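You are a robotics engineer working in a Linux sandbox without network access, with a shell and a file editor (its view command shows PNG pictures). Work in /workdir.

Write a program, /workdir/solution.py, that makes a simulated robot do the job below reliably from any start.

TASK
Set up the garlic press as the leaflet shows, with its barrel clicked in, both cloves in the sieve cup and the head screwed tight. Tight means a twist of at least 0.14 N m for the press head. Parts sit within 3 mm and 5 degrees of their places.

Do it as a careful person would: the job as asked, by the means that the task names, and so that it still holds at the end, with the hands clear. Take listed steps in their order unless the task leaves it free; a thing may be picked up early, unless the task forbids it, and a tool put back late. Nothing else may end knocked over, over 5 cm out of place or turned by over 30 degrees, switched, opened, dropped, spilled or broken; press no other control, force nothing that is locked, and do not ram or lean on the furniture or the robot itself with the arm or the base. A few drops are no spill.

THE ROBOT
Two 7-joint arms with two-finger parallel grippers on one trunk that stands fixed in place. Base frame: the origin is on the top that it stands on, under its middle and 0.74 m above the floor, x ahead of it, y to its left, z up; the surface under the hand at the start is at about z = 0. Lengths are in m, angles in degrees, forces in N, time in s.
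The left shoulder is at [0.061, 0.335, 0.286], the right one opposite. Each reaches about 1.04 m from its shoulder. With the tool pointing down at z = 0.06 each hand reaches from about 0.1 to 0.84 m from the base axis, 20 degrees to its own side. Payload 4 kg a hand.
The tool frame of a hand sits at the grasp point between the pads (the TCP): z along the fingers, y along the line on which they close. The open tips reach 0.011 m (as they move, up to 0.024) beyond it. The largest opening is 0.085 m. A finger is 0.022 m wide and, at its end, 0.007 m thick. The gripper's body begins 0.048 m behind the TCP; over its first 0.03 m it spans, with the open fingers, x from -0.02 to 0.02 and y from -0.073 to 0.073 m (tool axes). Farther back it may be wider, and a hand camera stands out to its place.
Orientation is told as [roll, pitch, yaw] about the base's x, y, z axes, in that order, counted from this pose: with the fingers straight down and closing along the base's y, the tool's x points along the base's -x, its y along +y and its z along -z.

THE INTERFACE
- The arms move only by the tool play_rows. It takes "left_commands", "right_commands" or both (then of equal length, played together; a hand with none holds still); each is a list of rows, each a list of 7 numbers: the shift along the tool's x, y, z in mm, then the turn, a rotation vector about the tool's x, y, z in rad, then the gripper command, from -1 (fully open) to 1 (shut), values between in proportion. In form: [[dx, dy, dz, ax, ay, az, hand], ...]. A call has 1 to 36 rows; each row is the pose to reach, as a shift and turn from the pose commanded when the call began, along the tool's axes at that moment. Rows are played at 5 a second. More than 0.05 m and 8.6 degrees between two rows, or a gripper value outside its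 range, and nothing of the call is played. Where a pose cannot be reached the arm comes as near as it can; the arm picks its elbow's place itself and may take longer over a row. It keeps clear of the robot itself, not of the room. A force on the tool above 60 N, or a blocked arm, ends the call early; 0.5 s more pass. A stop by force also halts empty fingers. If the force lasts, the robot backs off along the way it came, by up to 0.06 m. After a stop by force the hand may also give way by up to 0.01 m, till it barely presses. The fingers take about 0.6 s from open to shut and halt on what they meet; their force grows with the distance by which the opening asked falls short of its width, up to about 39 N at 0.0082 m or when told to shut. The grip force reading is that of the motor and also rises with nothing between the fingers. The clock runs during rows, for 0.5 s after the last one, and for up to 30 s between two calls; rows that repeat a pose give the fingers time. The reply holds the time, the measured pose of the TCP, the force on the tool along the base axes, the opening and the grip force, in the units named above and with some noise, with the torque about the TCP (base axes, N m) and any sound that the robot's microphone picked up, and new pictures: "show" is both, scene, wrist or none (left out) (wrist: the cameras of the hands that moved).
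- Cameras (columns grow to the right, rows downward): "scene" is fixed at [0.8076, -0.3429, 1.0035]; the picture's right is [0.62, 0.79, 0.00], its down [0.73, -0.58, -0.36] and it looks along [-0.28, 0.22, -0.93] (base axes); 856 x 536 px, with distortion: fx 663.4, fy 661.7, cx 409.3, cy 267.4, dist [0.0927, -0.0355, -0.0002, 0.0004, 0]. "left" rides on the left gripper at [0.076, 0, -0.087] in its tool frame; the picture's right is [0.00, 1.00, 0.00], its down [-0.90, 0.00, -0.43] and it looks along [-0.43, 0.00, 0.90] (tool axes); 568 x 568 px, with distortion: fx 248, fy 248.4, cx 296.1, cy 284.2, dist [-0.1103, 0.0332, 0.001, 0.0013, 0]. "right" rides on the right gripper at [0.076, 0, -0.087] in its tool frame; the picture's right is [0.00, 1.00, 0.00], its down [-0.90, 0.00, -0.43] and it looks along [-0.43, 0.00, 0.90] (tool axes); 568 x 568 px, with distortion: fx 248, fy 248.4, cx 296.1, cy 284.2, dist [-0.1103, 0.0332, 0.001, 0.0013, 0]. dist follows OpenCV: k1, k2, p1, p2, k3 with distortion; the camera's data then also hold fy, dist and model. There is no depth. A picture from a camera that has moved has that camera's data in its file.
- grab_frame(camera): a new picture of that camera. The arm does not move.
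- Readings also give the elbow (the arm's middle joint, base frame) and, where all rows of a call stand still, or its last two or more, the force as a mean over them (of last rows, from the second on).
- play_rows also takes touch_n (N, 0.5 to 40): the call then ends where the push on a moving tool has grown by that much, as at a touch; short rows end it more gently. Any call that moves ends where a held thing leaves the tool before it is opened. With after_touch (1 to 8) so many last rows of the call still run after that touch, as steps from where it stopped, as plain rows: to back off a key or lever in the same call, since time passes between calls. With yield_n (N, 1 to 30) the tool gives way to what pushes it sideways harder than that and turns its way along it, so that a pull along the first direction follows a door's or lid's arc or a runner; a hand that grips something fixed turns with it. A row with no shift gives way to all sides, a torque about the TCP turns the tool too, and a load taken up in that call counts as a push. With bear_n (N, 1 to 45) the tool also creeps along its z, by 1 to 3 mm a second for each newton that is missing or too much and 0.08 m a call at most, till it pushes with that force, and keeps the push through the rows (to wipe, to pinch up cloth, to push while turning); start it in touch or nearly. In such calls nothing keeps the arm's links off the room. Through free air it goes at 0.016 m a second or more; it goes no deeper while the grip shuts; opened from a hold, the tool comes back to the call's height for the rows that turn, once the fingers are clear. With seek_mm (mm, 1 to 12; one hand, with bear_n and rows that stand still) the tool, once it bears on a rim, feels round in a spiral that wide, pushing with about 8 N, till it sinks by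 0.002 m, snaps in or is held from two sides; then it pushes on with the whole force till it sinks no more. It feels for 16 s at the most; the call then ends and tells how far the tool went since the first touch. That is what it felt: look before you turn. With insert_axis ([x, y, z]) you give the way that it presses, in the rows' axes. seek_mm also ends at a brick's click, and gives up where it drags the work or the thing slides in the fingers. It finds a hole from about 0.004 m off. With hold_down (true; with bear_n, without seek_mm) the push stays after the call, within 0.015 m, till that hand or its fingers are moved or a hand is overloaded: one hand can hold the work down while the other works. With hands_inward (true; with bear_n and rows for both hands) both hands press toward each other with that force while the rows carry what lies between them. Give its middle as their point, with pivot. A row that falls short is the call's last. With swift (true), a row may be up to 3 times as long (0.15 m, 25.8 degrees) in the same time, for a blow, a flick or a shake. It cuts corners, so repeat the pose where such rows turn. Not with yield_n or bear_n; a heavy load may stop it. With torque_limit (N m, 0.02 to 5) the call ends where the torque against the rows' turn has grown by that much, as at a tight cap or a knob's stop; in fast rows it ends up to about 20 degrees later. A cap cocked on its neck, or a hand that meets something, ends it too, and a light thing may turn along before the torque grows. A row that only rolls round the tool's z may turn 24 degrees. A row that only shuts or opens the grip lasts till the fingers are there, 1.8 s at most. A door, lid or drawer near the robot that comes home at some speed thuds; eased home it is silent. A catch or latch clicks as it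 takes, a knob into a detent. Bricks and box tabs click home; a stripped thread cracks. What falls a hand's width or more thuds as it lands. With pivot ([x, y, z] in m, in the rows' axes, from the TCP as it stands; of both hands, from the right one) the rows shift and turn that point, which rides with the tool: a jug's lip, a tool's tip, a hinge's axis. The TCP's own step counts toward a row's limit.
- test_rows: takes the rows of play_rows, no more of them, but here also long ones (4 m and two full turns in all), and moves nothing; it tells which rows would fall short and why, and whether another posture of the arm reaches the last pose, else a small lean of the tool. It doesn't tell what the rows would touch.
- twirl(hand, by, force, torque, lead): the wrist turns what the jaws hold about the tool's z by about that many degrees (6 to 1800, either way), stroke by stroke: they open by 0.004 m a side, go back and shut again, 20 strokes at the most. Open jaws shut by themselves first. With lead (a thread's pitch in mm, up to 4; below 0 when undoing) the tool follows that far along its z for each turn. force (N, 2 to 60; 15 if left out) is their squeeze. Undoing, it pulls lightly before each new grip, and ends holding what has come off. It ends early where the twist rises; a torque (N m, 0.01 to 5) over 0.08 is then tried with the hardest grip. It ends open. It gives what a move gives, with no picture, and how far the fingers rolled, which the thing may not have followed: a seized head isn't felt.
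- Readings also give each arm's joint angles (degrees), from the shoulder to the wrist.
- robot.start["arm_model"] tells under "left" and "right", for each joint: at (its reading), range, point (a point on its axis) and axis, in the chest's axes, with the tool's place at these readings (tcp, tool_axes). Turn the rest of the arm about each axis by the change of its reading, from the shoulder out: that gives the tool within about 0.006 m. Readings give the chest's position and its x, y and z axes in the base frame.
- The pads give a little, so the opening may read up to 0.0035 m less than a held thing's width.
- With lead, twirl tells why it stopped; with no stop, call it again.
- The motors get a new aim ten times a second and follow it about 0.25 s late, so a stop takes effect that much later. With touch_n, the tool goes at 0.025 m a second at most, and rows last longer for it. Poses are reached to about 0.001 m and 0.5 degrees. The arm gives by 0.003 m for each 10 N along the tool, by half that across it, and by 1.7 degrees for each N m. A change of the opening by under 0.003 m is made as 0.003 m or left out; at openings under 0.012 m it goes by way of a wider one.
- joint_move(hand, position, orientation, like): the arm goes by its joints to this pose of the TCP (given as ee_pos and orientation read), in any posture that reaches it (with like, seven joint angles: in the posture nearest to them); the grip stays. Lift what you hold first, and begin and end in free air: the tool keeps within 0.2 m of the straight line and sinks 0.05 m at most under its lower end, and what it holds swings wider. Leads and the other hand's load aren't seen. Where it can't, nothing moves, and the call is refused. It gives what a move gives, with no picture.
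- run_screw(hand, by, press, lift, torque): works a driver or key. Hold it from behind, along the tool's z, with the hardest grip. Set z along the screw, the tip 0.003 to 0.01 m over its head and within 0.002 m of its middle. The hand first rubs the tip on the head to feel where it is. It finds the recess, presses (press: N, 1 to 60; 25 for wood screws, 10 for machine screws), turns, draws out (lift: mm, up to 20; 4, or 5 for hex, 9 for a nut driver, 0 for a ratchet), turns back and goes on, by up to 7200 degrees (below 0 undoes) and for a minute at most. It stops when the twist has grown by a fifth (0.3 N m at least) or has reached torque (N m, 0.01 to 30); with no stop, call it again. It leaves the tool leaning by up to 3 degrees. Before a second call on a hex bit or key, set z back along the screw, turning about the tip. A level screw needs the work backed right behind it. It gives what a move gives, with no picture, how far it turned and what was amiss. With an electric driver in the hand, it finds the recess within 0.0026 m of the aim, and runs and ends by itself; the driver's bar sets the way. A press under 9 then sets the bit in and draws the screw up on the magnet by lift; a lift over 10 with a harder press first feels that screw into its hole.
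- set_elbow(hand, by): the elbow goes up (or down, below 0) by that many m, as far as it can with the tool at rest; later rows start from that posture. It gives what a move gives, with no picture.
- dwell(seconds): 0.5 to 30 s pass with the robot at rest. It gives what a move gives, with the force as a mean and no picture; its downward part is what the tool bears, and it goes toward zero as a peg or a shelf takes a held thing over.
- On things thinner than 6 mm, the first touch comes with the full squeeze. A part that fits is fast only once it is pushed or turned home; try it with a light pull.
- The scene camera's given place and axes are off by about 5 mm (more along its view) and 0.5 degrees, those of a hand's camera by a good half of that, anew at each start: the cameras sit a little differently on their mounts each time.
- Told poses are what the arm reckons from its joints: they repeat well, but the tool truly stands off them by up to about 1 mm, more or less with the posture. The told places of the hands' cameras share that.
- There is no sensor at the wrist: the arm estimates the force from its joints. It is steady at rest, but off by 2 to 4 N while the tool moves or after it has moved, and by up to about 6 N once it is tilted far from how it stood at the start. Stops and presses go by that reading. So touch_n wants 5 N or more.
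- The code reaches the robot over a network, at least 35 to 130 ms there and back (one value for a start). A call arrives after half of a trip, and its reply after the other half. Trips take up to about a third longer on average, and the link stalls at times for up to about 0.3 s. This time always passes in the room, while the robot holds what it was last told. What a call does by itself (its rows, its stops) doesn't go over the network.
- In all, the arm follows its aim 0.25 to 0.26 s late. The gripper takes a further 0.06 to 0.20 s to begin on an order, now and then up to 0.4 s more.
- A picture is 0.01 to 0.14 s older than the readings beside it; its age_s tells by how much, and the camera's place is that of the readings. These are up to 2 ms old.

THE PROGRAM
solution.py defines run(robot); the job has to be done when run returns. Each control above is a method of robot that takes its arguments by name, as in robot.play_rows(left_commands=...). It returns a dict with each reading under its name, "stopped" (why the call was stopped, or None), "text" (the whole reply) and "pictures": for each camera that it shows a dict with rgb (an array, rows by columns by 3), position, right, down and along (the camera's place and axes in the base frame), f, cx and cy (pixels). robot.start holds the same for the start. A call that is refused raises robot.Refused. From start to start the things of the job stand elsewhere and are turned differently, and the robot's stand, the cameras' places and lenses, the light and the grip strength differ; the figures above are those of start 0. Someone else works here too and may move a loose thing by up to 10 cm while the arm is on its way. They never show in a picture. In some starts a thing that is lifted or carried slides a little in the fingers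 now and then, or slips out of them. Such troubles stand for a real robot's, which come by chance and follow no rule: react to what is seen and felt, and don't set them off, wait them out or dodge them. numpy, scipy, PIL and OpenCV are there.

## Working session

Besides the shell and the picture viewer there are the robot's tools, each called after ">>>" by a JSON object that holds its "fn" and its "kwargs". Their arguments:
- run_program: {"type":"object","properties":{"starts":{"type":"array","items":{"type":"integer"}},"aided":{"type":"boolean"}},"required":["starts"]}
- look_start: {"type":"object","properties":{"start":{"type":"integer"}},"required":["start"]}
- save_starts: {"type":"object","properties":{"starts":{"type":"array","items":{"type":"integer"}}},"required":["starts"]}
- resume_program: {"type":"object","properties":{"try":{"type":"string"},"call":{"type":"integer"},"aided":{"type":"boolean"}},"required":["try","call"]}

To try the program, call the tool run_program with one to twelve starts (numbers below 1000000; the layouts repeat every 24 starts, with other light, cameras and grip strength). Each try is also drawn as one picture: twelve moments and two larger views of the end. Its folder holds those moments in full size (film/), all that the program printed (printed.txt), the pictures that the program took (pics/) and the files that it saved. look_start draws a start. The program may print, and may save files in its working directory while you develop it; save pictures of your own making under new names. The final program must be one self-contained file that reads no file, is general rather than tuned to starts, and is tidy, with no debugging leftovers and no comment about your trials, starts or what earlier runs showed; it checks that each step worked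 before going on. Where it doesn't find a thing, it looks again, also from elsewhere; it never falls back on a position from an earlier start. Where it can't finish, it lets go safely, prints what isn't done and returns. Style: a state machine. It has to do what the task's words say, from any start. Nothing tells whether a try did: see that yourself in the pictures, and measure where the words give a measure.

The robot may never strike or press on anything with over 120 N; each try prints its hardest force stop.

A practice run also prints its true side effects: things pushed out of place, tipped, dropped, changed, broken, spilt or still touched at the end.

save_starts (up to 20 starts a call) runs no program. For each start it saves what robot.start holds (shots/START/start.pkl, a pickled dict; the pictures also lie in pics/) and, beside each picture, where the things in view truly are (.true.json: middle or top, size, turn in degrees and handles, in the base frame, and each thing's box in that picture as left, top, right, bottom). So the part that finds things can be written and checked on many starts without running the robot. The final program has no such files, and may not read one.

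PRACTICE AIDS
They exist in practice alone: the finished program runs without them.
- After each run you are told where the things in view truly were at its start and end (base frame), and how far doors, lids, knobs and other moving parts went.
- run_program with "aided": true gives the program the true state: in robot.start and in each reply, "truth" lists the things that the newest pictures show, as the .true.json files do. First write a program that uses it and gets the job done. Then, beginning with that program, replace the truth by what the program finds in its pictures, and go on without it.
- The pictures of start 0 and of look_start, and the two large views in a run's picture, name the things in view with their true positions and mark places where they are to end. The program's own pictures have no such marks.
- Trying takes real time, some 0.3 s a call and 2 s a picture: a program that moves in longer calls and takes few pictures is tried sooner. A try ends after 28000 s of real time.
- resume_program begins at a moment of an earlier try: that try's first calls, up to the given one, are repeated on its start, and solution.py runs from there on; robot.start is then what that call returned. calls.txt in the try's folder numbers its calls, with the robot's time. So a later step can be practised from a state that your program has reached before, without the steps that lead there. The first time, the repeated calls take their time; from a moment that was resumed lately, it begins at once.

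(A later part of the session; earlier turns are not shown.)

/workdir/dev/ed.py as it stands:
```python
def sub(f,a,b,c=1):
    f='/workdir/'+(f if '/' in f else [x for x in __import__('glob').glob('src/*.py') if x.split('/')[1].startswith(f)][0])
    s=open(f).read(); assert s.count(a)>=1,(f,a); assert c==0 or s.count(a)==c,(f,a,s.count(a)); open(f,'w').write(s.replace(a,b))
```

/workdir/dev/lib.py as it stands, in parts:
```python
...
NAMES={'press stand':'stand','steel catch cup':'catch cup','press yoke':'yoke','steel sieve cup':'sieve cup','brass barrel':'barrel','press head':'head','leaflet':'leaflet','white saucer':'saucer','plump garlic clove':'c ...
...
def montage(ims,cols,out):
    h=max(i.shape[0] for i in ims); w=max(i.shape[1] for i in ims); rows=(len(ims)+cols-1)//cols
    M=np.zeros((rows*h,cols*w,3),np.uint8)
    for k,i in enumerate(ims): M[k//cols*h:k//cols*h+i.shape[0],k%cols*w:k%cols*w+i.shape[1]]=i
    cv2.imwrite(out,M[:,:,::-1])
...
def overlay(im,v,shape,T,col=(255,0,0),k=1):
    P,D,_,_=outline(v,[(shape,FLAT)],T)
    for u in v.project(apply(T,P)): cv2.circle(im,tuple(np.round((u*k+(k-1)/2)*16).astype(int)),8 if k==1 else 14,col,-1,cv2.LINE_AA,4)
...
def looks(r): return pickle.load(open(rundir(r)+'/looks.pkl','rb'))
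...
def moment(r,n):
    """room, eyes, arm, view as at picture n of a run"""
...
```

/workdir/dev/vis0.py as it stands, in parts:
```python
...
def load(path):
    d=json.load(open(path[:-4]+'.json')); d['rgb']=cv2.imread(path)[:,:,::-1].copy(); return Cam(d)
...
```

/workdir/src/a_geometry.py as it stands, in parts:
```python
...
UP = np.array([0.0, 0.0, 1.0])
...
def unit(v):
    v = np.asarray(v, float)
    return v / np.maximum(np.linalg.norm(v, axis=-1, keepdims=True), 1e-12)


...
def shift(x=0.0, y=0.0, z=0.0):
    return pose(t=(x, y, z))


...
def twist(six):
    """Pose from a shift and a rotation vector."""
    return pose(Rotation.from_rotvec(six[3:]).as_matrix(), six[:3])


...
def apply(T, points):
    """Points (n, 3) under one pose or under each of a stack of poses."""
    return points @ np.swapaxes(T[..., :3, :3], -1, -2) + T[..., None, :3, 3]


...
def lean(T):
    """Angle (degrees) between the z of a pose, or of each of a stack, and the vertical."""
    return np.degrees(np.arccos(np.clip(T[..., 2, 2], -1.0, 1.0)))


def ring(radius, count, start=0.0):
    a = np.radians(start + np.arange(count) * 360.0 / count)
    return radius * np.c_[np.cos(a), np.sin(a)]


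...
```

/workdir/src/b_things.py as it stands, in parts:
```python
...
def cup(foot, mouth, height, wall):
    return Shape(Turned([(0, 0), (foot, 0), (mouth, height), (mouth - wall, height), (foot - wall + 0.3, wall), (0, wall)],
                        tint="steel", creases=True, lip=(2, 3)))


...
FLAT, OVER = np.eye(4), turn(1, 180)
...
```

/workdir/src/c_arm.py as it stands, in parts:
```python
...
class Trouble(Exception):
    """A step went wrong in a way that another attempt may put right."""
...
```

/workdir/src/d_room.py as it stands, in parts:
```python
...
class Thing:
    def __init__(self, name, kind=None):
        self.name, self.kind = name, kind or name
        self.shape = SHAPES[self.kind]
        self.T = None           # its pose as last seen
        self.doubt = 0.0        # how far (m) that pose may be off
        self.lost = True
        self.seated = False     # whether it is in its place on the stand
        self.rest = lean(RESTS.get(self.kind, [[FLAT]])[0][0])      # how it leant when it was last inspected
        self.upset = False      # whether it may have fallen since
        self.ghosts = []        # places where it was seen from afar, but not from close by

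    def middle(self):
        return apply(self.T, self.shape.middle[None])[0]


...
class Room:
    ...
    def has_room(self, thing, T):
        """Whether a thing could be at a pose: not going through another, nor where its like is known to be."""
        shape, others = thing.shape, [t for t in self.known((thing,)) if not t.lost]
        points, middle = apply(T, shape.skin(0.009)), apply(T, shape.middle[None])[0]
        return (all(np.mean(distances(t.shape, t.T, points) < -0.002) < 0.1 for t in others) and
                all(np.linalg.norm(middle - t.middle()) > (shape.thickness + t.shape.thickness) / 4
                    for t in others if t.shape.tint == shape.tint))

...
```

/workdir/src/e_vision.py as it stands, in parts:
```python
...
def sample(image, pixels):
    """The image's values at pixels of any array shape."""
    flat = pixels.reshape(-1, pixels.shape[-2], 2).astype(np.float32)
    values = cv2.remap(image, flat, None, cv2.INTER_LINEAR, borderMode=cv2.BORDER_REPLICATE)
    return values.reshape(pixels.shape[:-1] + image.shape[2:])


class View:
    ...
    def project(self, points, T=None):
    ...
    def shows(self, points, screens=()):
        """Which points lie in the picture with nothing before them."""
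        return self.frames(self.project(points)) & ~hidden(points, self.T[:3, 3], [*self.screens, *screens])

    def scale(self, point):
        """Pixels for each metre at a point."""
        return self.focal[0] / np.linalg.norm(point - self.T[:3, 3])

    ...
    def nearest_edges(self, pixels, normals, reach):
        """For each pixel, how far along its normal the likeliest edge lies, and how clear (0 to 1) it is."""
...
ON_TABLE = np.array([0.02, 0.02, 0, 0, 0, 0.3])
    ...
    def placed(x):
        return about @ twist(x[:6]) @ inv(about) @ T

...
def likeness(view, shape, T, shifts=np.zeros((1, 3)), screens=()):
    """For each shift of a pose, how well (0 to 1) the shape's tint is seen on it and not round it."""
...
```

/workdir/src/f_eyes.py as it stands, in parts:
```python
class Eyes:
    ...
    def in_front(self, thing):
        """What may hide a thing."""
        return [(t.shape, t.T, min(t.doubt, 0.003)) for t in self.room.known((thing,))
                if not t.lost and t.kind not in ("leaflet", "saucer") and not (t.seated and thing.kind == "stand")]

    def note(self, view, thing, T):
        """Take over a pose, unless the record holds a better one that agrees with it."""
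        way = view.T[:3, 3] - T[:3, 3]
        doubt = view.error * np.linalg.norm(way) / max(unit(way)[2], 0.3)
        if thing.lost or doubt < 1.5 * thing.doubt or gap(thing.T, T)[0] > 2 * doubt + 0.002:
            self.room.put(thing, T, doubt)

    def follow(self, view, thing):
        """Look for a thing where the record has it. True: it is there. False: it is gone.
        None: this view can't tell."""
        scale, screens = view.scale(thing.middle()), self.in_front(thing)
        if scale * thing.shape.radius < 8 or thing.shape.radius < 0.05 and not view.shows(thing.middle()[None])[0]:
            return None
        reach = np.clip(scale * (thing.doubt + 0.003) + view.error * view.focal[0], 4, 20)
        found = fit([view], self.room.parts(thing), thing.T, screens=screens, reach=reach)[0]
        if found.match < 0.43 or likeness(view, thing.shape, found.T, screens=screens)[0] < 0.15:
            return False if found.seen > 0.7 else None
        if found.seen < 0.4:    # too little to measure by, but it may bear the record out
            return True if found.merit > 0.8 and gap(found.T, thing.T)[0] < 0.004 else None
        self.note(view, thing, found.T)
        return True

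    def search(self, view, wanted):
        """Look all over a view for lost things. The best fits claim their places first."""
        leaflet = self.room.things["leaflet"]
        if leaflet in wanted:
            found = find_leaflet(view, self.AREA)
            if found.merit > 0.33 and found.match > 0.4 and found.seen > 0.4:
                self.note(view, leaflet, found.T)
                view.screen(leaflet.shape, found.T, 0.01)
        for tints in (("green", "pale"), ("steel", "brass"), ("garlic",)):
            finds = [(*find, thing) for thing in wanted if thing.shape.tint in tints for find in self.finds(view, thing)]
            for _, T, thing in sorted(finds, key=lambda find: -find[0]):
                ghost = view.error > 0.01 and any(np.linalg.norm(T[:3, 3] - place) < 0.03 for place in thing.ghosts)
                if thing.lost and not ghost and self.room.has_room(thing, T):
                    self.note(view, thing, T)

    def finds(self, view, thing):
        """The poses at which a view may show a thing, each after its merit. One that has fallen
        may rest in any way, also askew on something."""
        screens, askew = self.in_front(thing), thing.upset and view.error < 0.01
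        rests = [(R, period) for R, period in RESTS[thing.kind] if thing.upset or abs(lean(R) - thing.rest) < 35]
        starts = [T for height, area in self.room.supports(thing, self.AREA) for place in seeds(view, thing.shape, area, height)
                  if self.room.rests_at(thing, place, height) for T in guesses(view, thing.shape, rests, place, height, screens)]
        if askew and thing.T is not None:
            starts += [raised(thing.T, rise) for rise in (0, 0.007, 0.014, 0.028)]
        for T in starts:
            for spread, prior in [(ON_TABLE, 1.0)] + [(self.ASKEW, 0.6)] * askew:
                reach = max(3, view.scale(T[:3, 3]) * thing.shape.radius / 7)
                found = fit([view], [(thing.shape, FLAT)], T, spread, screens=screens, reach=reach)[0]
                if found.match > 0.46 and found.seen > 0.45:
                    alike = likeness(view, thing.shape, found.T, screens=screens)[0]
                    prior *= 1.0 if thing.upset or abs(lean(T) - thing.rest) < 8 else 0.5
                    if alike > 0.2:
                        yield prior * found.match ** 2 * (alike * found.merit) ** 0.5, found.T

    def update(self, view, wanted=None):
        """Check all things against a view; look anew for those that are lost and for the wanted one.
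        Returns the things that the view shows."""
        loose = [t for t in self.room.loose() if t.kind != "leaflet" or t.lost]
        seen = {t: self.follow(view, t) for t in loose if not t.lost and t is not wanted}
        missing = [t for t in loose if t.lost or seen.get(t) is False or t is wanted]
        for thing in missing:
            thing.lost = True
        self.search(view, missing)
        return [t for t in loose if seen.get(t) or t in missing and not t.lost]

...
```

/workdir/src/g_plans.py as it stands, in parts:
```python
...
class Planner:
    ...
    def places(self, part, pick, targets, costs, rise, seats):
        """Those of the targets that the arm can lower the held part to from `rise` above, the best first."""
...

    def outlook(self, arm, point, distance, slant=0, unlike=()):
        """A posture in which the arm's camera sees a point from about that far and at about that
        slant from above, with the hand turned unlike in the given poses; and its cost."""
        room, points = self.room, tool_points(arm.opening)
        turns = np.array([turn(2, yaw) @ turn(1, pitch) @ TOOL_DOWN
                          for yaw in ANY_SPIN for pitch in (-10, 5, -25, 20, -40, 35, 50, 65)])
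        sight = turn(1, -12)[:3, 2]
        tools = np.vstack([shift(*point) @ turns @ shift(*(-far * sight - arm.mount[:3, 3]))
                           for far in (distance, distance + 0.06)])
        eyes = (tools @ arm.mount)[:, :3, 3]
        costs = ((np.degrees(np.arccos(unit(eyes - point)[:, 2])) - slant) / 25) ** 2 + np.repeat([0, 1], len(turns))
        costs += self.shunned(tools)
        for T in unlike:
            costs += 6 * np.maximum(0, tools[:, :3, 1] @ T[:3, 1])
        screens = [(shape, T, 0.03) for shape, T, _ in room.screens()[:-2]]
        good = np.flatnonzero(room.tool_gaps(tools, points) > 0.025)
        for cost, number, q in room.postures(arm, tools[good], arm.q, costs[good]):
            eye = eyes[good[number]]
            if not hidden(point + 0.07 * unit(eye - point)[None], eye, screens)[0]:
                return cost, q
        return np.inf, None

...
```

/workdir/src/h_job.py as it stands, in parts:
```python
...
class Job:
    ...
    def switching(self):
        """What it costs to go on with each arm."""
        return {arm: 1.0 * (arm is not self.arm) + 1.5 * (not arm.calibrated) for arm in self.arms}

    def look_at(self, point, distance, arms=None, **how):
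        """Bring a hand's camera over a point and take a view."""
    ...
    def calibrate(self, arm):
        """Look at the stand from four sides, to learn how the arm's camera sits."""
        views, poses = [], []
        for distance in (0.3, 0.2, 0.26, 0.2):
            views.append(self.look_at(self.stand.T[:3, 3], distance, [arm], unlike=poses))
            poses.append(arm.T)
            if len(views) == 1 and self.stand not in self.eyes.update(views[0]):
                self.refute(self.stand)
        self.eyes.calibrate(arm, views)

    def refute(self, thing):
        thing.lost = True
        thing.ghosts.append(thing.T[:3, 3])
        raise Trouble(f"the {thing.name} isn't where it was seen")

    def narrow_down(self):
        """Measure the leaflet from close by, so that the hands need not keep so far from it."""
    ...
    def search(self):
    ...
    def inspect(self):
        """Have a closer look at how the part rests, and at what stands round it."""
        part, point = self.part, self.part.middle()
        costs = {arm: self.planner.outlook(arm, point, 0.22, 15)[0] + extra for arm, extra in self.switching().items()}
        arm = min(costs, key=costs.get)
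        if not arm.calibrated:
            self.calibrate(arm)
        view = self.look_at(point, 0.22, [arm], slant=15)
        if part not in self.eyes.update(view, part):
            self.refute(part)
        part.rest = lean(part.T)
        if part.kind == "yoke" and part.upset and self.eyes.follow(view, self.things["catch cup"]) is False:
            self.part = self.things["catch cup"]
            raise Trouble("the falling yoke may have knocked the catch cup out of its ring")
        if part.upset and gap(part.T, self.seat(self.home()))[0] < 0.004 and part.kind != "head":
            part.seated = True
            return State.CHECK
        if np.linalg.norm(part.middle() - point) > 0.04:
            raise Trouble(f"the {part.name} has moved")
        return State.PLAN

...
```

```bash
cd /workdir && cat > dev/t_false2.py <<'E'
from lib import *
res=[r for r in pickle.load(open('/workdir/tmp/false.pkl','rb')) if 'none' not in r]
good=[r for r in res if r['err']<(0.008 if r['side']!='scene' else 0.025) and (abs(r['lean']-r['tilt'])<20 or abs(180-r['lean']-r['tilt'])<20)]
bad=[r for r in res if r['err']>0.04]
best={}
for r in good:
    k=(r['run'],r['n'])
    if k not in best or r['merit']>best[k]['merit']: best[k]=r
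good=list(best.values())
print(len(good),len(bad))
for f in ('merit','m','eq','firm','firm1','tab','alike','scale'):
    print(f,'good',np.round(np.percentile([r[f] for r in good],[0,5,10,25,50,75]),2),' bad',np.round(np.percentile([r[f] for r in bad],[25,50,75,90,95,100]),2))
for r in sorted(good,key=lambda r:r['firm1'])[:10]: print('G',r['run'],r['n'],r['side'],*[f"{f}={r[f]:.2f}" for f in ('merit','m','eq','firm','firm1','tab','alike','scale')])
for r in sorted(bad,key=lambda r:-r['firm1']*r['tab'])[:14]: print('B',r['run'],r['n'],r['side'],f"z{1000*r['z']:.0f} l{r['lean']:.0f}",*[f"{f}={r[f]:.2f}" for f in ('merit','m','eq','firm','firm1','tab','alike','scale')])
E
dev/py dev/t_false2.py
```

```text
55 321
merit good [0.11 0.2  0.25 0.37 0.64 1.09]  bad [0.13 0.19 0.33 0.61 0.79 1.63]
m good [0.45 0.5  0.53 0.58 0.67 0.75]  bad [0.49 0.55 0.64 0.82 0.84 0.95]
eq good [0.38 0.43 0.47 0.52 0.65 0.72]  bad [0.35 0.41 0.49 0.59 0.65 0.83]
firm good [0.2  0.28 0.38 0.47 0.58 0.67]  bad [0.05 0.11 0.23 0.37 0.41 0.66]
firm1 good [0.19 0.28 0.33 0.42 0.52 0.65]  bad [0.05 0.1  0.21 0.32 0.37 0.45]
tab good [0.   0.   0.09 0.83 1.   1.  ]  bad [0.45 0.58 0.75 0.88 0.94 1.  ]
alike good [0.52 0.57 0.63 0.72 0.77 0.84]  bad [0.33 0.41 0.54 0.68 0.74 1.  ]
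scale good [0.42 0.58 0.66 1.02 1.11 1.22]  bad [0.7  0.9  1.1  1.16 1.48 2.36]
G 38_21 76 right merit=0.64 m=0.63 eq=0.59 firm=0.20 firm1=0.19 tab=0.00 alike=0.67 scale=0.77
G 38_21 69 right merit=0.25 m=0.56 eq=0.49 firm=0.27 firm1=0.27 tab=0.00 alike=0.57 scale=1.28
G 38_33 162 left merit=0.50 m=0.56 eq=0.47 firm=0.28 firm1=0.28 tab=1.00 alike=0.81 scale=1.50
G 38_33 158 left merit=0.37 m=0.50 eq=0.43 firm=0.28 firm1=0.28 tab=1.00 alike=0.82 scale=1.50
G 37_21 289 right merit=1.06 m=0.75 eq=0.68 firm=0.51 firm1=0.29 tab=0.50 alike=0.88 scale=1.16
G 37_22 158 left merit=0.11 m=0.49 eq=0.40 firm=0.35 firm1=0.33 tab=1.00 alike=0.84 scale=1.16
G 38_33 186 left merit=0.24 m=0.52 eq=0.46 firm=0.42 firm1=0.33 tab=1.00 alike=0.75 scale=1.19
G 38_33 182 left merit=0.18 m=0.47 eq=0.50 firm=0.36 firm1=0.36 tab=1.00 alike=0.77 scale=1.13
G 38_33 178 left merit=0.24 m=0.54 eq=0.38 firm=0.42 firm1=0.36 tab=1.00 alike=0.63 scale=1.17
G 38_33 156 left merit=0.16 m=0.45 eq=0.43 firm=0.43 firm1=0.39 tab=1.00 alike=0.76 scale=1.18
B 37_21 189 right z19 l93 merit=0.15 m=0.60 eq=0.37 firm=0.55 firm1=0.36 tab=1.00 alike=0.54 scale=1.55
B 38_22 273 right z20 l86 merit=0.15 m=0.55 eq=0.47 firm=0.33 firm1=0.33 tab=1.00 alike=0.70 scale=0.92
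B 37_22 155 left z24 l90 merit=0.23 m=0.47 eq=0.44 firm=0.32 firm1=0.39 tab=0.83 alike=0.54 scale=0.51
B 38_22 273 right z20 l90 merit=0.20 m=0.56 eq=0.46 firm=0.26 firm1=0.29 tab=1.00 alike=0.75 scale=0.93
B 38_33 214 right z20 l93 merit=0.14 m=0.61 eq=0.43 firm=0.46 firm1=0.38 tab=0.75 alike=0.37 scale=0.74
B 29_2 155 right z19 l92 merit=0.13 m=0.53 eq=0.32 firm=0.47 firm1=0.31 tab=0.93 alike=0.56 scale=1.49
B 38_21 58 right z29 l84 merit=0.19 m=0.50 eq=0.46 firm=0.34 firm1=0.35 tab=0.80 alike=0.51 scale=0.60
B 38_21 60 right z20 l4 merit=0.15 m=0.52 eq=0.44 firm=0.47 firm1=0.38 tab=0.70 alike=0.47 scale=0.66
B 38_21 58 right z29 l81 merit=0.26 m=0.48 eq=0.44 firm=0.30 firm1=0.32 tab=0.82 alike=0.50 scale=0.60
B 38_21 60 right z20 l0 merit=0.25 m=0.50 eq=0.41 firm=0.41 firm1=0.39 tab=0.67 alike=0.54 scale=0.67
B 38_33 214 right z19 l91 merit=0.11 m=0.60 eq=0.43 firm=0.44 firm1=0.35 tab=0.75 alike=0.37 scale=0.74
B 37_21 183 right z25 l91 merit=0.20 m=0.51 eq=0.44 firm=0.42 firm1=0.36 tab=0.72 alike=0.59 scale=0.41
B 38_21 69 right z20 l179 merit=0.10 m=0.47 eq=0.38 firm=0.30 firm1=0.30 tab=0.83 alike=0.53 scale=0.64
B 38_33 214 right z20 l90 merit=0.23 m=0.62 eq=0.42 firm=0.37 firm1=0.33 tab=0.75 alike=0.36 scale=0.74
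```

```bash
cd /workdir && cat > dev/t_false2.py <<'E'
from lib import *
allr=pickle.load(open('/workdir/tmp/false.pkl','rb'))
views={}
for r in allr:
    views.setdefault((r['run'],r['n']),[])
    if 'none' not in r: views[r['run'],r['n']].append(r)
def test(label,score,ok,show=False):
    c=Counter()
    for k,rs in views.items():
        has=any(r['err']<0.025 for r in rs); rs=[r for r in rs if ok(r)]
        top=max(rs,key=score) if rs else None
        res=('T' if has else 'N')+':'+('none' if top is None else 'true' if top['err']<0.025 else 'FALSE'); c[res]+=1
        if show and res not in('T:true','N:none'):
            for r in ([top] if top else [])+[max([r for r in views[k] if r['err']<0.025],key=score)]*has if has else [top]:
                print('  ',res,k,r['side'],f"e{1000*r['err']:.0f} z{1000*r['z']:.0f} l{r['lean']:.0f}",*[f"{f}={r[f]:.2f}" for f in ('merit','m','firm','firm1','tab','alike','scale')])
    print(label,dict(sorted(c.items())))
test('now',lambda r:r['merit'],lambda r:True)
test('firm',lambda r:r['merit']*r['firm1'],lambda r:r['firm1']>0.18)
test('firm+alike',lambda r:r['merit']*r['firm1']*r['alike'],lambda r:r['firm1']*r['alike']>0.15)
test('firm+alike .2',lambda r:r['merit']*r['firm1']*r['alike'],lambda r:r['firm1']*r['alike']>0.2)
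test('firmw+alike .2',lambda r:r['merit']*r['firm']*r['alike'],lambda r:r['firm']*r['alike']>0.2)
test('firm+alike+tab',lambda r:r['merit']*r['firm1']*r['alike']*(0.5+r['tab']),lambda r:r['firm1']*r['alike']*(0.7+0.3*r['tab'])>0.2,True)
E
dev/py dev/t_false2.py
```

```text
now {'N:FALSE': 34, 'N:none': 9, 'T:FALSE': 13, 'T:true': 56}
firm {'N:FALSE': 11, 'N:none': 32, 'T:FALSE': 2, 'T:none': 5, 'T:true': 62}
firm+alike {'N:FALSE': 4, 'N:none': 39, 'T:FALSE': 3, 'T:none': 6, 'T:true': 60}
firm+alike .2 {'N:FALSE': 2, 'N:none': 41, 'T:FALSE': 3, 'T:none': 8, 'T:true': 58}
firmw+alike .2 {'N:FALSE': 2, 'N:none': 41, 'T:FALSE': 4, 'T:none': 7, 'T:true': 58}
   T:none ('37_21', 307) right e18 z25 l81 merit=0.26 m=0.47 firm=0.08 firm1=0.05 tab=0.60 alike=0.64 scale=1.18
   T:none ('37_22', 150) left e10 z20 l90 merit=0.20 m=0.46 firm=0.24 firm1=0.23 tab=1.00 alike=0.46 scale=0.62
   T:none ('38_21', 69) right e4 z40 l81 merit=0.25 m=0.56 firm=0.27 firm1=0.27 tab=0.00 alike=0.57 scale=1.28
   T:none ('38_21', 76) right e7 z40 l81 merit=0.64 m=0.63 firm=0.20 firm1=0.19 tab=0.00 alike=0.67 scale=0.77
   N:FALSE ('38_21', 257) right e37 z22 l0 merit=0.29 m=0.49 firm=0.36 firm1=0.30 tab=1.00 alike=0.81 scale=0.84
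   N:FALSE ('38_22', 273) right e580 z20 l90 merit=0.20 m=0.56 firm=0.26 firm1=0.29 tab=1.00 alike=0.75 scale=0.93
   T:none ('38_33', 131) left e14 z20 l90 merit=0.28 m=0.48 firm=0.19 firm1=0.18 tab=1.00 alike=0.70 scale=0.73
   T:none ('38_33', 141) left e20 z20 l90 merit=0.23 m=0.54 firm=0.10 firm1=0.10 tab=0.92 alike=0.62 scale=1.19
   T:none ('38_33', 143) left e20 z20 l90 merit=0.75 m=0.75 firm=0.07 firm1=0.07 tab=0.89 alike=0.55 scale=1.50
   T:none ('38_33', 145) left e20 z20 l90 merit=0.78 m=0.76 firm=0.09 firm1=0.09 tab=1.00 alike=0.55 scale=1.50
   T:FALSE ('38_33', 156) left e245 z37 l0 merit=0.61 m=0.68 firm=0.46 firm1=0.42 tab=0.00 alike=0.89 scale=0.76
   T:FALSE ('38_33', 156) left e1 z20 l90 merit=0.16 m=0.45 firm=0.43 firm1=0.39 tab=1.00 alike=0.76 scale=1.18
   T:none ('38_33', 174) left e9 z20 l90 merit=1.04 m=0.74 firm=0.24 firm1=0.24 tab=1.00 alike=0.74 scale=1.10
firm+alike+tab {'N:FALSE': 2, 'N:none': 41, 'T:FALSE': 1, 'T:none': 9, 'T:true': 59}
```

```bash
cd /workdir && cat dev/ed.py && cp -r src tmp/src_ctx9 && cat > tmp/e1.py <<'E'
from ed import sub
sub('a','''    With `creases`, an edge shows also where the faces on both its sides are seen. With a
    `lip`, only those points of the profile make sure edges: polished walls mirror the table."""''',
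'''    With `creases`, an edge shows also where the faces on both its sides are seen. With a `lip`,
    only those points of the profile make sure edges from above: polished walls mirror the table."""''')
sub('a','''        self.profile, self.creases = np.array(profile, float) / 1000, creases
        self.lip, self.sure = lip, 0.25 if lip else 1.0
''','''        self.profile, self.creases, self.lip = np.array(profile, float) / 1000, creases, lip
''')
sub('a','''        lines = []
        steps = np.roll(self.profile, -1, 0) - self.profile
''','''        lines, plain = [], 0.25 if self.lip and unit(eye - self.profile[:, 1].max() * UP)[2] > 0.45 else 1.0
        steps = np.roll(self.profile, -1, 0) - self.profile
''')
sub('a','sure = 1.0 if number in self.lip else self.sure','sure = 1.0 if number in self.lip else plain')
sub('a','r1 * out + z1 * UP, spacing, self.sure))','r1 * out + z1 * UP, spacing, plain))')
sub('e','''Fit = namedtuple("Fit", "T match seen merit")''','''# `match` is the share of the edges that the picture bears out, and `firm` that share in the worst direction.
Fit = namedtuple("Fit", "T match firm seen merit")''')
sub('e','return Fit(T, 0.0, 0.0, 0.0), np.eye(4)','return Fit(T, 0.0, 0.0, 0.0, 0.0), np.eye(4)')
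sub('e','''        slopes, misses, clear = [], [], []
''','''        slopes, facing, misses, clear = [], [], [], []
''')
sub('e','''            for column, values in zip((misses, clear), view.nearest_edges(pixels, normals, reach)):
                column.append(values)
        slopes, misses, clear = (np.concatenate(column) for column in (slopes, misses, clear))''',
'''            for column, values in zip((facing, misses, clear), (normals, *view.nearest_edges(pixels, normals, reach))):
                column.append(values)
        slopes, facing, misses, clear = (np.concatenate(column) for column in (slopes, facing, misses, clear))''')
sub('e','''    return Fit(placed(x), sure @ support / sure.sum(), min(line[2] for line in lines), merit), twist(x[6:])''',
'''    ways = (facing @ ring(1.0, 24).T) ** 4
    firm = np.min(support @ ways / (ways.sum(0) + 1e-9))
    return Fit(placed(x), sure @ support / sure.sum(), firm, min(line[2] for line in lines), merit), twist(x[6:])''')
E
dev/py tmp/e1.py && cat dev/t_search.py
```

```text
def sub(f,a,b,c=1):
    f='/workdir/'+(f if '/' in f else [x for x in __import__('glob').glob('src/*.py') if x.split('/')[1].startswith(f)][0])
    s=open(f).read(); assert s.count(a)>=1,(f,a); assert c==0 or s.count(a)==c,(f,a,s.count(a)); open(f,'w').write(s.replace(a,b))
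from lib import *
# full search on the start's scene picture; prints match of each find, '!' where wrong
import lib
for n in map(int,sys.argv[1:]):
    st=start(n); rb=FakeRobot(st); arms=[Arm(rb,s,None) for s in('left','right')]; room=Room(arms); eyes=Eyes(rb,room); tr=true_room(n)
    p=st['pictures']['scene']; v=View(p,camera_pose(p),room.screens()); v.error=0.02
    oldfit=lib.fit; allf=[]
    def spyfit(views,parts,*a,**k): r=oldfit(views,parts,*a,**k); allf.append((parts[0][0],r[0])); return r
    lib.fit=spyfit; t=time.time(); eyes.search(v,list(room.things.values())); lib.fit=oldfit; out=[]
    for k,th in room.things.items():
        T=tr.things[k]
        if k=='leaflet': out.append('leaf:-' if th.lost else f'leaf:{allf[0][1].match:.2f}'); continue
        if T.T is None: continue
        cands=[x for x in tr.things.values() if x.kind==th.kind and x.T is not None]
        if th.lost:
            if th.kind=='clove': T=max(cands,key=lambda c:min([np.linalg.norm(c.middle()-x.middle()) for x in room.known() if x.kind=='clove']+[1]))
            near=sorted([f for sh,f in allf if sh is th.shape and np.linalg.norm(f.T[:3,3]-T.T[:3,3])<(0.02 if th.kind=='clove' else 0.04)],key=lambda f:-f.match)
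            out.append(f"{k[:5]}:-"+(f"(m{near[0].match:.2f} s{near[0].seen:.2f} a{likeness(v,th.shape,near[0].T)[0]:.2f})" if near else '' if not v.open_at(v.project(T.middle()[None]))[0] else '(NOSEED)'))
        else:
            d=min(np.linalg.norm(th.middle()-x.middle()) for x in cands); f=[f for kk,f in allf if f.T is th.T][0]
            out.append(f"{k[:5]}:{f.match:.2f}"+(f'!!!WRONG(l{lean(th.T):.0f} d{d:.2f})' if d>0.03 or abs(lean(th.T)-lean(T.T))>10 else ''))
    print(n,' '.join(out),f'{time.time()-t:.0f}s',flush=True)
```

```bash
cd /workdir && cat > tmp/e2.py <<'E'
from ed import sub
sub('f','''        way = view.T[:3, 3] - T[:3, 3]
        doubt =''','''        T = self.right_way_round(view, thing, T) if thing.kind == "sieve cup" else T
        way = view.T[:3, 3] - T[:3, 3]
        doubt =''')
sub('f','''    def follow(self, view, thing):''','''    def right_way_round(self, view, cup, T):
        """The sieve cup has the same outline either way round; a ring of 18 holes marks its bottom.
        Where the view can't tell, the cup is taken to point as it did."""
        eye = view.T[:3, 3]
        bottom_near, mouth_near = sorted((T, T @ shift(z=cup.shape.high[2]) @ OVER), key=lambda T: (eye - T[:3, 3]) @ T[:3, 2])
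        nudges = 0.0005 * np.stack(np.meshgrid(range(-3, 4), range(-3, 4), [0]), -1).reshape(-1, 1, 3)
        shades = sample(view.detail, view.project(apply(bottom_near, np.insert(ring(0.0137, 72), 2, 0, 1) + nudges)))[..., 0]
        if np.abs(np.fft.rfft(shades)[:, 18]).max() / 72 > 0.032:
            return bottom_near
        end = bottom_near[:3, 3]
        if view.scale(end) * unit(eye - end) @ mouth_near[:3, 2] > 700 and view.shows(end[None], self.in_front(cup))[0]:
            return mouth_near
        before = UP if cup.T is None else cup.T[:3, 2]
        return max((bottom_near, mouth_near), key=lambda T: T[:3, 2] @ (before + 0.1 * UP))

    def follow(self, view, thing):''')
sub('f','''                ghost = view.error > 0.01 and any(np.linalg.norm(T[:3, 3] - place) < 0.03 for place in thing.ghosts)
                if thing.lost and not ghost and self.room.has_room(thing, T):''',
'''                middle = apply(T, thing.shape.middle[None])[0]
                refuted = sum(np.linalg.norm(middle - place) < 0.03 for place in thing.ghosts)
                if thing.lost and refuted < (1 if view.error > 0.01 else 2) and self.room.has_room(thing, T):''')
sub('f','''                if found.match > 0.46 and found.seen > 0.45:
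                    alike = likeness(view, thing.shape, found.T, screens=screens)[0]
                    prior *= 1.0 if thing.upset or abs(lean(T) - thing.rest) < 8 else 0.5
                    if alike > 0.2:
                        yield prior * found.match ** 2 * (alike * found.merit) ** 0.5, found.T''',
'''                if found.match > 0.46 and found.seen > 0.45:
                    alike = likeness(view, thing.shape, found.T, screens=screens)[0]
                    prior *= found.firm * alike if thing.upset else 1.0 if abs(lean(T) - thing.rest) < 8 else 0.5
                    if alike > 0.2:
                        yield prior * found.match ** 2 * (alike * found.merit) ** 0.5, found.T''')
sub('f','''        for thing in missing:
            thing.lost = True
        self.search(view, missing)
''','''        places = {t: t.middle() for t in missing if not t.lost}
        for thing in missing:
            thing.lost = True
        self.search(view, missing)
        for thing, place in places.items():
            if thing.lost or np.linalg.norm(thing.middle() - place) > 0.04:
                thing.ghosts.append(place)
''')
sub('d',"# places where it was seen from afar, but not from close by","# places where it seemed to be, but wasn't at the next look")
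sub('h','''                self.refute(self.stand)
''','''                self.stand.lost = True
                raise Trouble("the stand isn't where it was seen")
''')
sub('h','''    def refute(self, thing):
        thing.lost = True
        thing.ghosts.append(thing.T[:3, 3])
        raise Trouble(f"the {thing.name} isn't where it was seen")

''','')
sub('h','''        costs = {arm: self.planner.outlook(arm, point, 0.22, 15)[0] + extra for arm, extra in self.switching().items()}
''','''        end_on = part.kind == "sieve cup" and 45 < lean(part.T) < 135
        how = dict(slant=42, axis=part.T[:3, 2]) if end_on else dict(slant=15)
        costs = {arm: self.planner.outlook(arm, point, 0.22, **how)[0] + extra for arm, extra in self.switching().items()}
''')
sub('h','''        view = self.look_at(point, 0.22, [arm], slant=15)
        if part not in self.eyes.update(view, part):
            self.refute(part)
''','''        view = self.look_at(point, 0.22, [arm], **how)
        if part not in self.eyes.update(view, part):
            raise Trouble(f"the {part.name} isn't where it was seen")
''')
sub('g','''    def outlook(self, arm, point, distance, slant=0, unlike=()):
        """A posture in which the arm's camera sees a point from about that far and at about that
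        slant from above, with the hand turned unlike in the given poses; and its cost."""''',
'''    def outlook(self, arm, point, distance, slant=0, axis=UP, unlike=()):
        """A posture in which the arm's camera sees a point from about that far and at about that
        slant to an axis, with the hand turned unlike in the given poses; and its cost."""''')
sub('g','np.degrees(np.arccos(unit(eyes - point)[:, 2]))','np.degrees(np.arccos(np.abs(unit(eyes - point) @ axis)))')
E
dev/py tmp/e2.py
cat > dev/t_false.py <<'E'
from lib import *
import lib, multiprocessing as mp
JOBS=[('29_2','sieve cup',141,157),('29_5','sieve cup',152,152),('37_21','sieve cup',183,191),('37_21','catch cup',280,315),('37_22','sieve cup',150,158),
      ('38_21','catch cup',56,84),('38_21','sieve cup',198,269),('38_22','sieve cup',187,273),('38_33','sieve cup',121,216)]
def work(a):
    """all fits tried for an upset thing in a view, with their features"""
    run,name,n=a
    room,eyes,arm,v=moment(run,n); th=room.things[name]
    if arm and arm.load: return []
    th.upset=True; th.lost=True
    ts=[t for t in v.truth if NAMES.get(t['name'])==th.kind]
    cs=np.array([t['centre'] for t in ts]) if ts else np.full((1,3),9.)
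    old=lib.fit; fits=[]
    def spy(*a,**k): r=old(*a,**k); fits.append((r[0],a[3] is not ON_TABLE)); return r
    lib.fit=spy; list(eyes.finds(v,th)); lib.fit=old
    out=[]
    for f,askew in fits:
        if f.match<0.3 or f.seen<0.45 or not room.has_room(th,f.T): continue
        mid=apply(f.T,th.shape.middle[None])[0]; err=np.linalg.norm(mid-cs,axis=1).min()
        out.append(dict(run=run,n=n,name=name,side=arm.side if arm else 'scene',M=f.merit,m=f.match,firm=f.firm,askew=askew,err=err,lean=lean(f.T),tilt=ts[0]['tilt'] if ts else -1,z=mid[2],T=f.T,
            alike=likeness(v,th.shape,f.T,screens=eyes.in_front(th))[0],scale=v.scale(mid)/1000))
    shown=bool(v.shows(cs[:1],eyes.in_front(th))[0]) and v.scale(cs[0])>500
    return [dict(run=run,n=n,name=name,shown=shown,finds=out)]
if __name__=='__main__':
    if sys.argv[1]=='cups': jobs=[(r,name,n) for r,name,a,b in JOBS for n in looks(r) if a<=n<=b]
    else:
        jobs=[]
        for d in sorted(glob.glob('/workdir/runs/03[456]_*')):
            for n,st,blob in pickle.load(open(d+'/snaps.pkl','rb')):
                if st=='plan' and n in looks(d): jobs.append((d,pickle.loads(blob)['job']['part'][1],n))
    with mp.Pool(2) as p: res=sum(p.map(work,jobs,1),[])
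    pickle.dump(res,open(f'/workdir/tmp/false_{sys.argv[1]}.pkl','wb')); print(len(jobs),len(res))
E
export OMP_NUM_THREADS=1 OPENBLAS_NUM_THREADS=1; time dev/py dev/t_false.py cups
```

```text
113 112
real	5m52.243s
user	11m3.062s
sys	0m2.769s
```

```bash
cd /workdir && export OMP_NUM_THREADS=1 OPENBLAS_NUM_THREADS=1; time dev/py dev/t_false.py all
```

```text
109 109
real	4m9.396s
user	7m39.576s
sys	0m2.098s
```

```bash
cd /workdir && cat > dev/t_false2.py <<'E'
from lib import *
def score(r): return (0.6 if r['askew'] else 1)*r['firm']*r['alike']*r['m']**2*max(r['alike']*r['M'],0)**0.5
def true(r): return r['err']<(0.008 if r['side']!='scene' else 0.025)
def fmt(r): return f"{r['side'][0]} e{1000*r['err']:.0f} z{1000*r['z']:.0f} l{r['lean']:.0f}/{r['tilt']} "+' '.join(f"{f}={r[f]:.2f}" for f in ('m','firm','alike','scale'))+f' S={score(r):.3f}'
for which in ('cups','all'):
    views=pickle.load(open(f'/workdir/tmp/false_{which}.pkl','rb'))
    kinds={}
    for v in views:
        g=[r for r in v['finds'] if true(r)]
        if g: kinds.setdefault(v['name'][-5:],[]).append(max(g,key=score))
    for k,g in kinds.items():
        print(which,k,len(g),*[f"{f} {np.round(np.percentile([r[f] for r in g],[0,10,50]),2)}" for f in ('m','firm','alike')],'fa',np.round(np.percentile([r['firm']*r['alike'] for r in g],[0,10,50]),2))
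    for mm,fa in ((0.46,0.0),(0.46,0.15),(0.42,0.15),(0.42,0.2),(0.38,0.2),(0.38,0.25)):
        c=Counter()
        for v in views:
            rs=[r for r in v['finds'] if r['m']>mm and r['firm']*r['alike']>fa and r['alike']>0.2]
            top=max(rs,key=score) if rs else None
            res=('T' if v['shown'] else 'N')+':'+('none' if top is None else 'true' if true(top) else 'near' if top['err']<0.03 else 'FALSE'); c[res]+=1
            if (mm,fa)==(0.42,0.2) and res not in ('T:true','N:none','N:true'):
                g=[r for r in v['finds'] if true(r)]
                print('    ',res,str(v['run'])[-8:],v['n'],v['name'][:5],fmt(top) if top else '','| best true:',fmt(max(g,key=score)) if g else '-')
        print(which,mm,fa,dict(sorted(c.items())))
E
dev/py dev/t_false2.py | cut -c1-210
```

```text
cups e cup 42 m [0.38 0.48 0.64] firm [0.31 0.4  0.53] alike [0.52 0.58 0.77] fa [0.21 0.27 0.37]
cups h cup 16 m [0.67 0.68 0.74] firm [0.29 0.5  0.66] alike [0.55 0.66 0.8 ] fa [0.26 0.37 0.51]
cups 0.46 0.0 {'N:FALSE': 15, 'N:none': 25, 'N:true': 1, 'T:FALSE': 3, 'T:near': 7, 'T:none': 8, 'T:true': 53}
cups 0.46 0.15 {'N:FALSE': 4, 'N:none': 36, 'N:true': 1, 'T:FALSE': 3, 'T:near': 5, 'T:none': 10, 'T:true': 53}
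cups 0.42 0.15 {'N:FALSE': 4, 'N:none': 36, 'N:true': 1, 'T:FALSE': 3, 'T:near': 7, 'T:none': 8, 'T:true': 53}
     T:near 37_21 280 catch r e16 z25 l81/82 m=0.71 firm=0.64 alike=0.83 scale=1.07 S=0.530 | best true: -
     T:near 37_21 283 catch r e16 z25 l81/82 m=0.70 firm=0.64 alike=0.79 scale=1.04 S=0.489 | best true: -
     T:near 37_21 286 catch r e16 z25 l81/82 m=0.63 firm=0.54 alike=0.75 scale=1.10 S=0.294 | best true: -
     T:near 37_21 292 catch r e16 z25 l81/82 m=0.70 firm=0.68 alike=0.80 scale=1.08 S=0.485 | best true: -
     T:none 37_21 301 catch  | best true: -
     T:near 37_21 307 catch r e9 z25 l81/82 m=0.42 firm=0.36 alike=0.57 scale=1.18 S=0.032 | best true: -
     T:none 37_21 311 catch  | best true: -
     T:none 37_22 150 sieve  | best true: -
     T:none 37_22 158 sieve  | best true: l e2 z21 l96/90 m=0.38 firm=0.31 alike=0.83 scale=1.13 S=0.023
     T:FALSE 38_21 257 sieve r e354 z20 l90/90 m=0.55 firm=0.35 alike=0.58 scale=0.94 S=0.075 | best true: -
     T:none 38_22 195 sieve  | best true: -
     N:FALSE 38_22 210 sieve r e694 z20 l91/90 m=0.47 firm=0.33 alike=0.67 scale=0.95 S=0.028 | best true: -
     N:FALSE 38_22 254 sieve r e747 z20 l90/90 m=0.50 firm=0.43 alike=0.50 scale=1.20 S=0.055 | best true: -
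     N:FALSE 38_22 273 sieve r e580 z20 l90/90 m=0.55 firm=0.28 alike=0.83 scale=0.95 S=0.081 | best true: -
     T:none 38_33 131 sieve  | best true: -
     T:none 38_33 141 sieve  | best true: -
     T:none 38_33 143 sieve  | best true: -
     T:none 38_33 145 sieve  | best true: -
     T:FALSE 38_33 156 sieve l e245 z37 l0/90 m=0.68 firm=0.42 alike=0.89 scale=0.80 S=0.230 | best true: l e6 z20 l90/90 m=0.53 firm=0.42 alike=0.54 scale=1.20 S=0.069
     T:FALSE 38_33 186 sieve l e180 z37 l2/90 m=0.69 firm=0.44 alike=1.00 scale=0.95 S=0.171 | best true: l e2 z19 l92/90 m=0.50 firm=0.40 alike=0.78 scale=1.16 S=0.063
cups 0.42 0.2 {'N:FALSE': 3, 'N:none': 37, 'N:true': 1, 'T:FALSE': 3, 'T:near': 5, 'T:none': 9, 'T:true': 54}
cups 0.38 0.2 {'N:FALSE': 3, 'N:none': 37, 'N:true': 1, 'T:FALSE': 3, 'T:near': 5, 'T:none': 8, 'T:true': 55}
cups 0.38 0.25 {'N:FALSE': 1, 'N:none': 39, 'N:true': 1, 'T:FALSE': 3, 'T:near': 4, 'T:none': 10, 'T:true': 54}
all h cup 12 m [0.69 0.7  0.78] firm [0.63 0.64 0.71] alike [0.81 0.82 0.88] fa [0.56 0.57 0.62]
all yoke 16 m [0.8  0.85 0.9 ] firm [0.74 0.78 0.87] alike [0.35 0.42 0.44] fa [0.28 0.33 0.37]
all arrel 17 m [0.71 0.74 0.8 ] firm [0.61 0.67 0.77] alike [0.75 0.82 0.87] fa [0.52 0.57 0.66]
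all e cup 12 m [0.75 0.81 0.86] firm [0.59 0.71 0.81] alike [0.89 0.94 0.95] fa [0.57 0.67 0.79]
all clove 26 m [0.51 0.77 0.83] firm [0.39 0.66 0.78] alike [0.43 0.49 0.63] fa [0.18 0.41 0.47]
all head 26 m [0.69 0.76 0.83] firm [0.62 0.65 0.73] alike [0.42 0.47 0.56] fa [0.28 0.34 0.41]
all 0.46 0.0 {'N:true': 12, 'T:near': 1, 'T:true': 96}
all 0.46 0.15 {'N:true': 12, 'T:near': 1, 'T:true': 96}
all 0.42 0.15 {'N:true': 12, 'T:near': 1, 'T:true': 96}
     T:none _start12 183 secon  | best true: l e2 z11 l0/7 m=0.51 firm=0.39 alike=0.46 scale=1.13 S=0.030
     T:near 5_start4 185 secon l e9 z18 l0/9 m=0.88 firm=0.86 alike=0.51 scale=1.17 S=0.431 | best true: l e1 z11 l0/9 m=0.79 firm=0.75 alike=0.64 scale=1.12 S=0.368
all 0.42 0.2 {'N:true': 12, 'T:near': 1, 'T:none': 1, 'T:true': 95}
all 0.38 0.2 {'N:true': 12, 'T:near': 1, 'T:none': 1, 'T:true': 95}
all 0.38 0.25 {'N:true': 12, 'T:near': 1, 'T:none': 1, 'T:true': 95}
```

```bash
cd /workdir && cat > dev/t_false3.py <<'E'
from lib import *
views={(str(v['run']),v['n']):v for v in pickle.load(open('/workdir/tmp/false_cups.pkl','rb'))}
def score(r): return (0.6 if r['askew'] else 1)*r['firm']*r['alike']*r['m']**2*max(r['alike']*r['M'],0)**0.5
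ims=[]
for a in sys.argv[1:]:
    run,n=a.split(':'); n=int(n); V=views[run,n]
    room,eyes,arm,v=moment(run,n); th=room.things[V['name']]
    t=[t for t in v.truth if NAMES.get(t['name'])==th.kind][0]
    top=max(V['finds'],key=score) if V['finds'] else None
    print(a,np.round(np.array(t['centre'])*1000),t['tilt'],top and (np.round(apply(top['T'],th.shape.middle[None])[0]*1000),round(top['m'],2),round(top['firm'],2)),'stand',np.round(1000*room.things['stand'].T[:2,3]))
    c=v.project((apply(top['T'],th.shape.middle[None]) if top and top['m']>0.6 else np.array([t['centre']])))[0]
    k=2.5; big=cv2.resize(v.rgb.astype(np.uint8),None,fx=k,fy=k,interpolation=cv2.INTER_CUBIC)
    if top: overlay(big,v,th.shape,top['T'],k=k)
    M=np.array([[1,0,200-k*c[0]],[0,1,200-k*c[1]]]); ims.append(cv2.warpAffine(big,M,(400,400)))
montage(ims,4,'/workdir/tmp/m.png')
E
dev/py dev/t_false3.py 37_21:280 37_21:301 37_21:307 38_33:141 38_33:145 38_33:156 38_33:186 37_22:158
```

```text
37_21:280 [502.  40.  40.] 82 (array([504.,  43.,  25.]), np.float64(0.71), np.float64(0.64)) stand [528.  -8.]
37_21:301 [499.  39.  41.] 88 (array([502.,  49.,  40.]), np.float64(0.35), np.float64(0.2)) stand [528.  -8.]
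37_21:307 [477.  68.  24.] 82 (array([475.,  76.,  25.]), np.float64(0.42), np.float64(0.36)) stand [528.  -8.]
38_33:141 [452. -55.  20.] 90 (array([467., -65.,  22.]), np.float64(0.44), np.float64(0.26)) stand [226.  89.]
38_33:145 [452. -55.  20.] 90 (array([468., -43.,  20.]), np.float64(0.47), np.float64(0.09)) stand [226.  89.]
38_33:156 [451. -54.  20.] 90 (array([244.,  76.,  37.]), np.float64(0.68), np.float64(0.42)) stand [226.  89.]
38_33:186 [368. -45.  20.] 90 (array([243.,  84.,  37.]), np.float64(0.69), np.float64(0.44)) stand [226.  89.]
37_22:158 [521. -65.  20.] 90 (array([520., -66.,  21.]), np.float64(0.38), np.float64(0.31)) stand [259.  55.]
```

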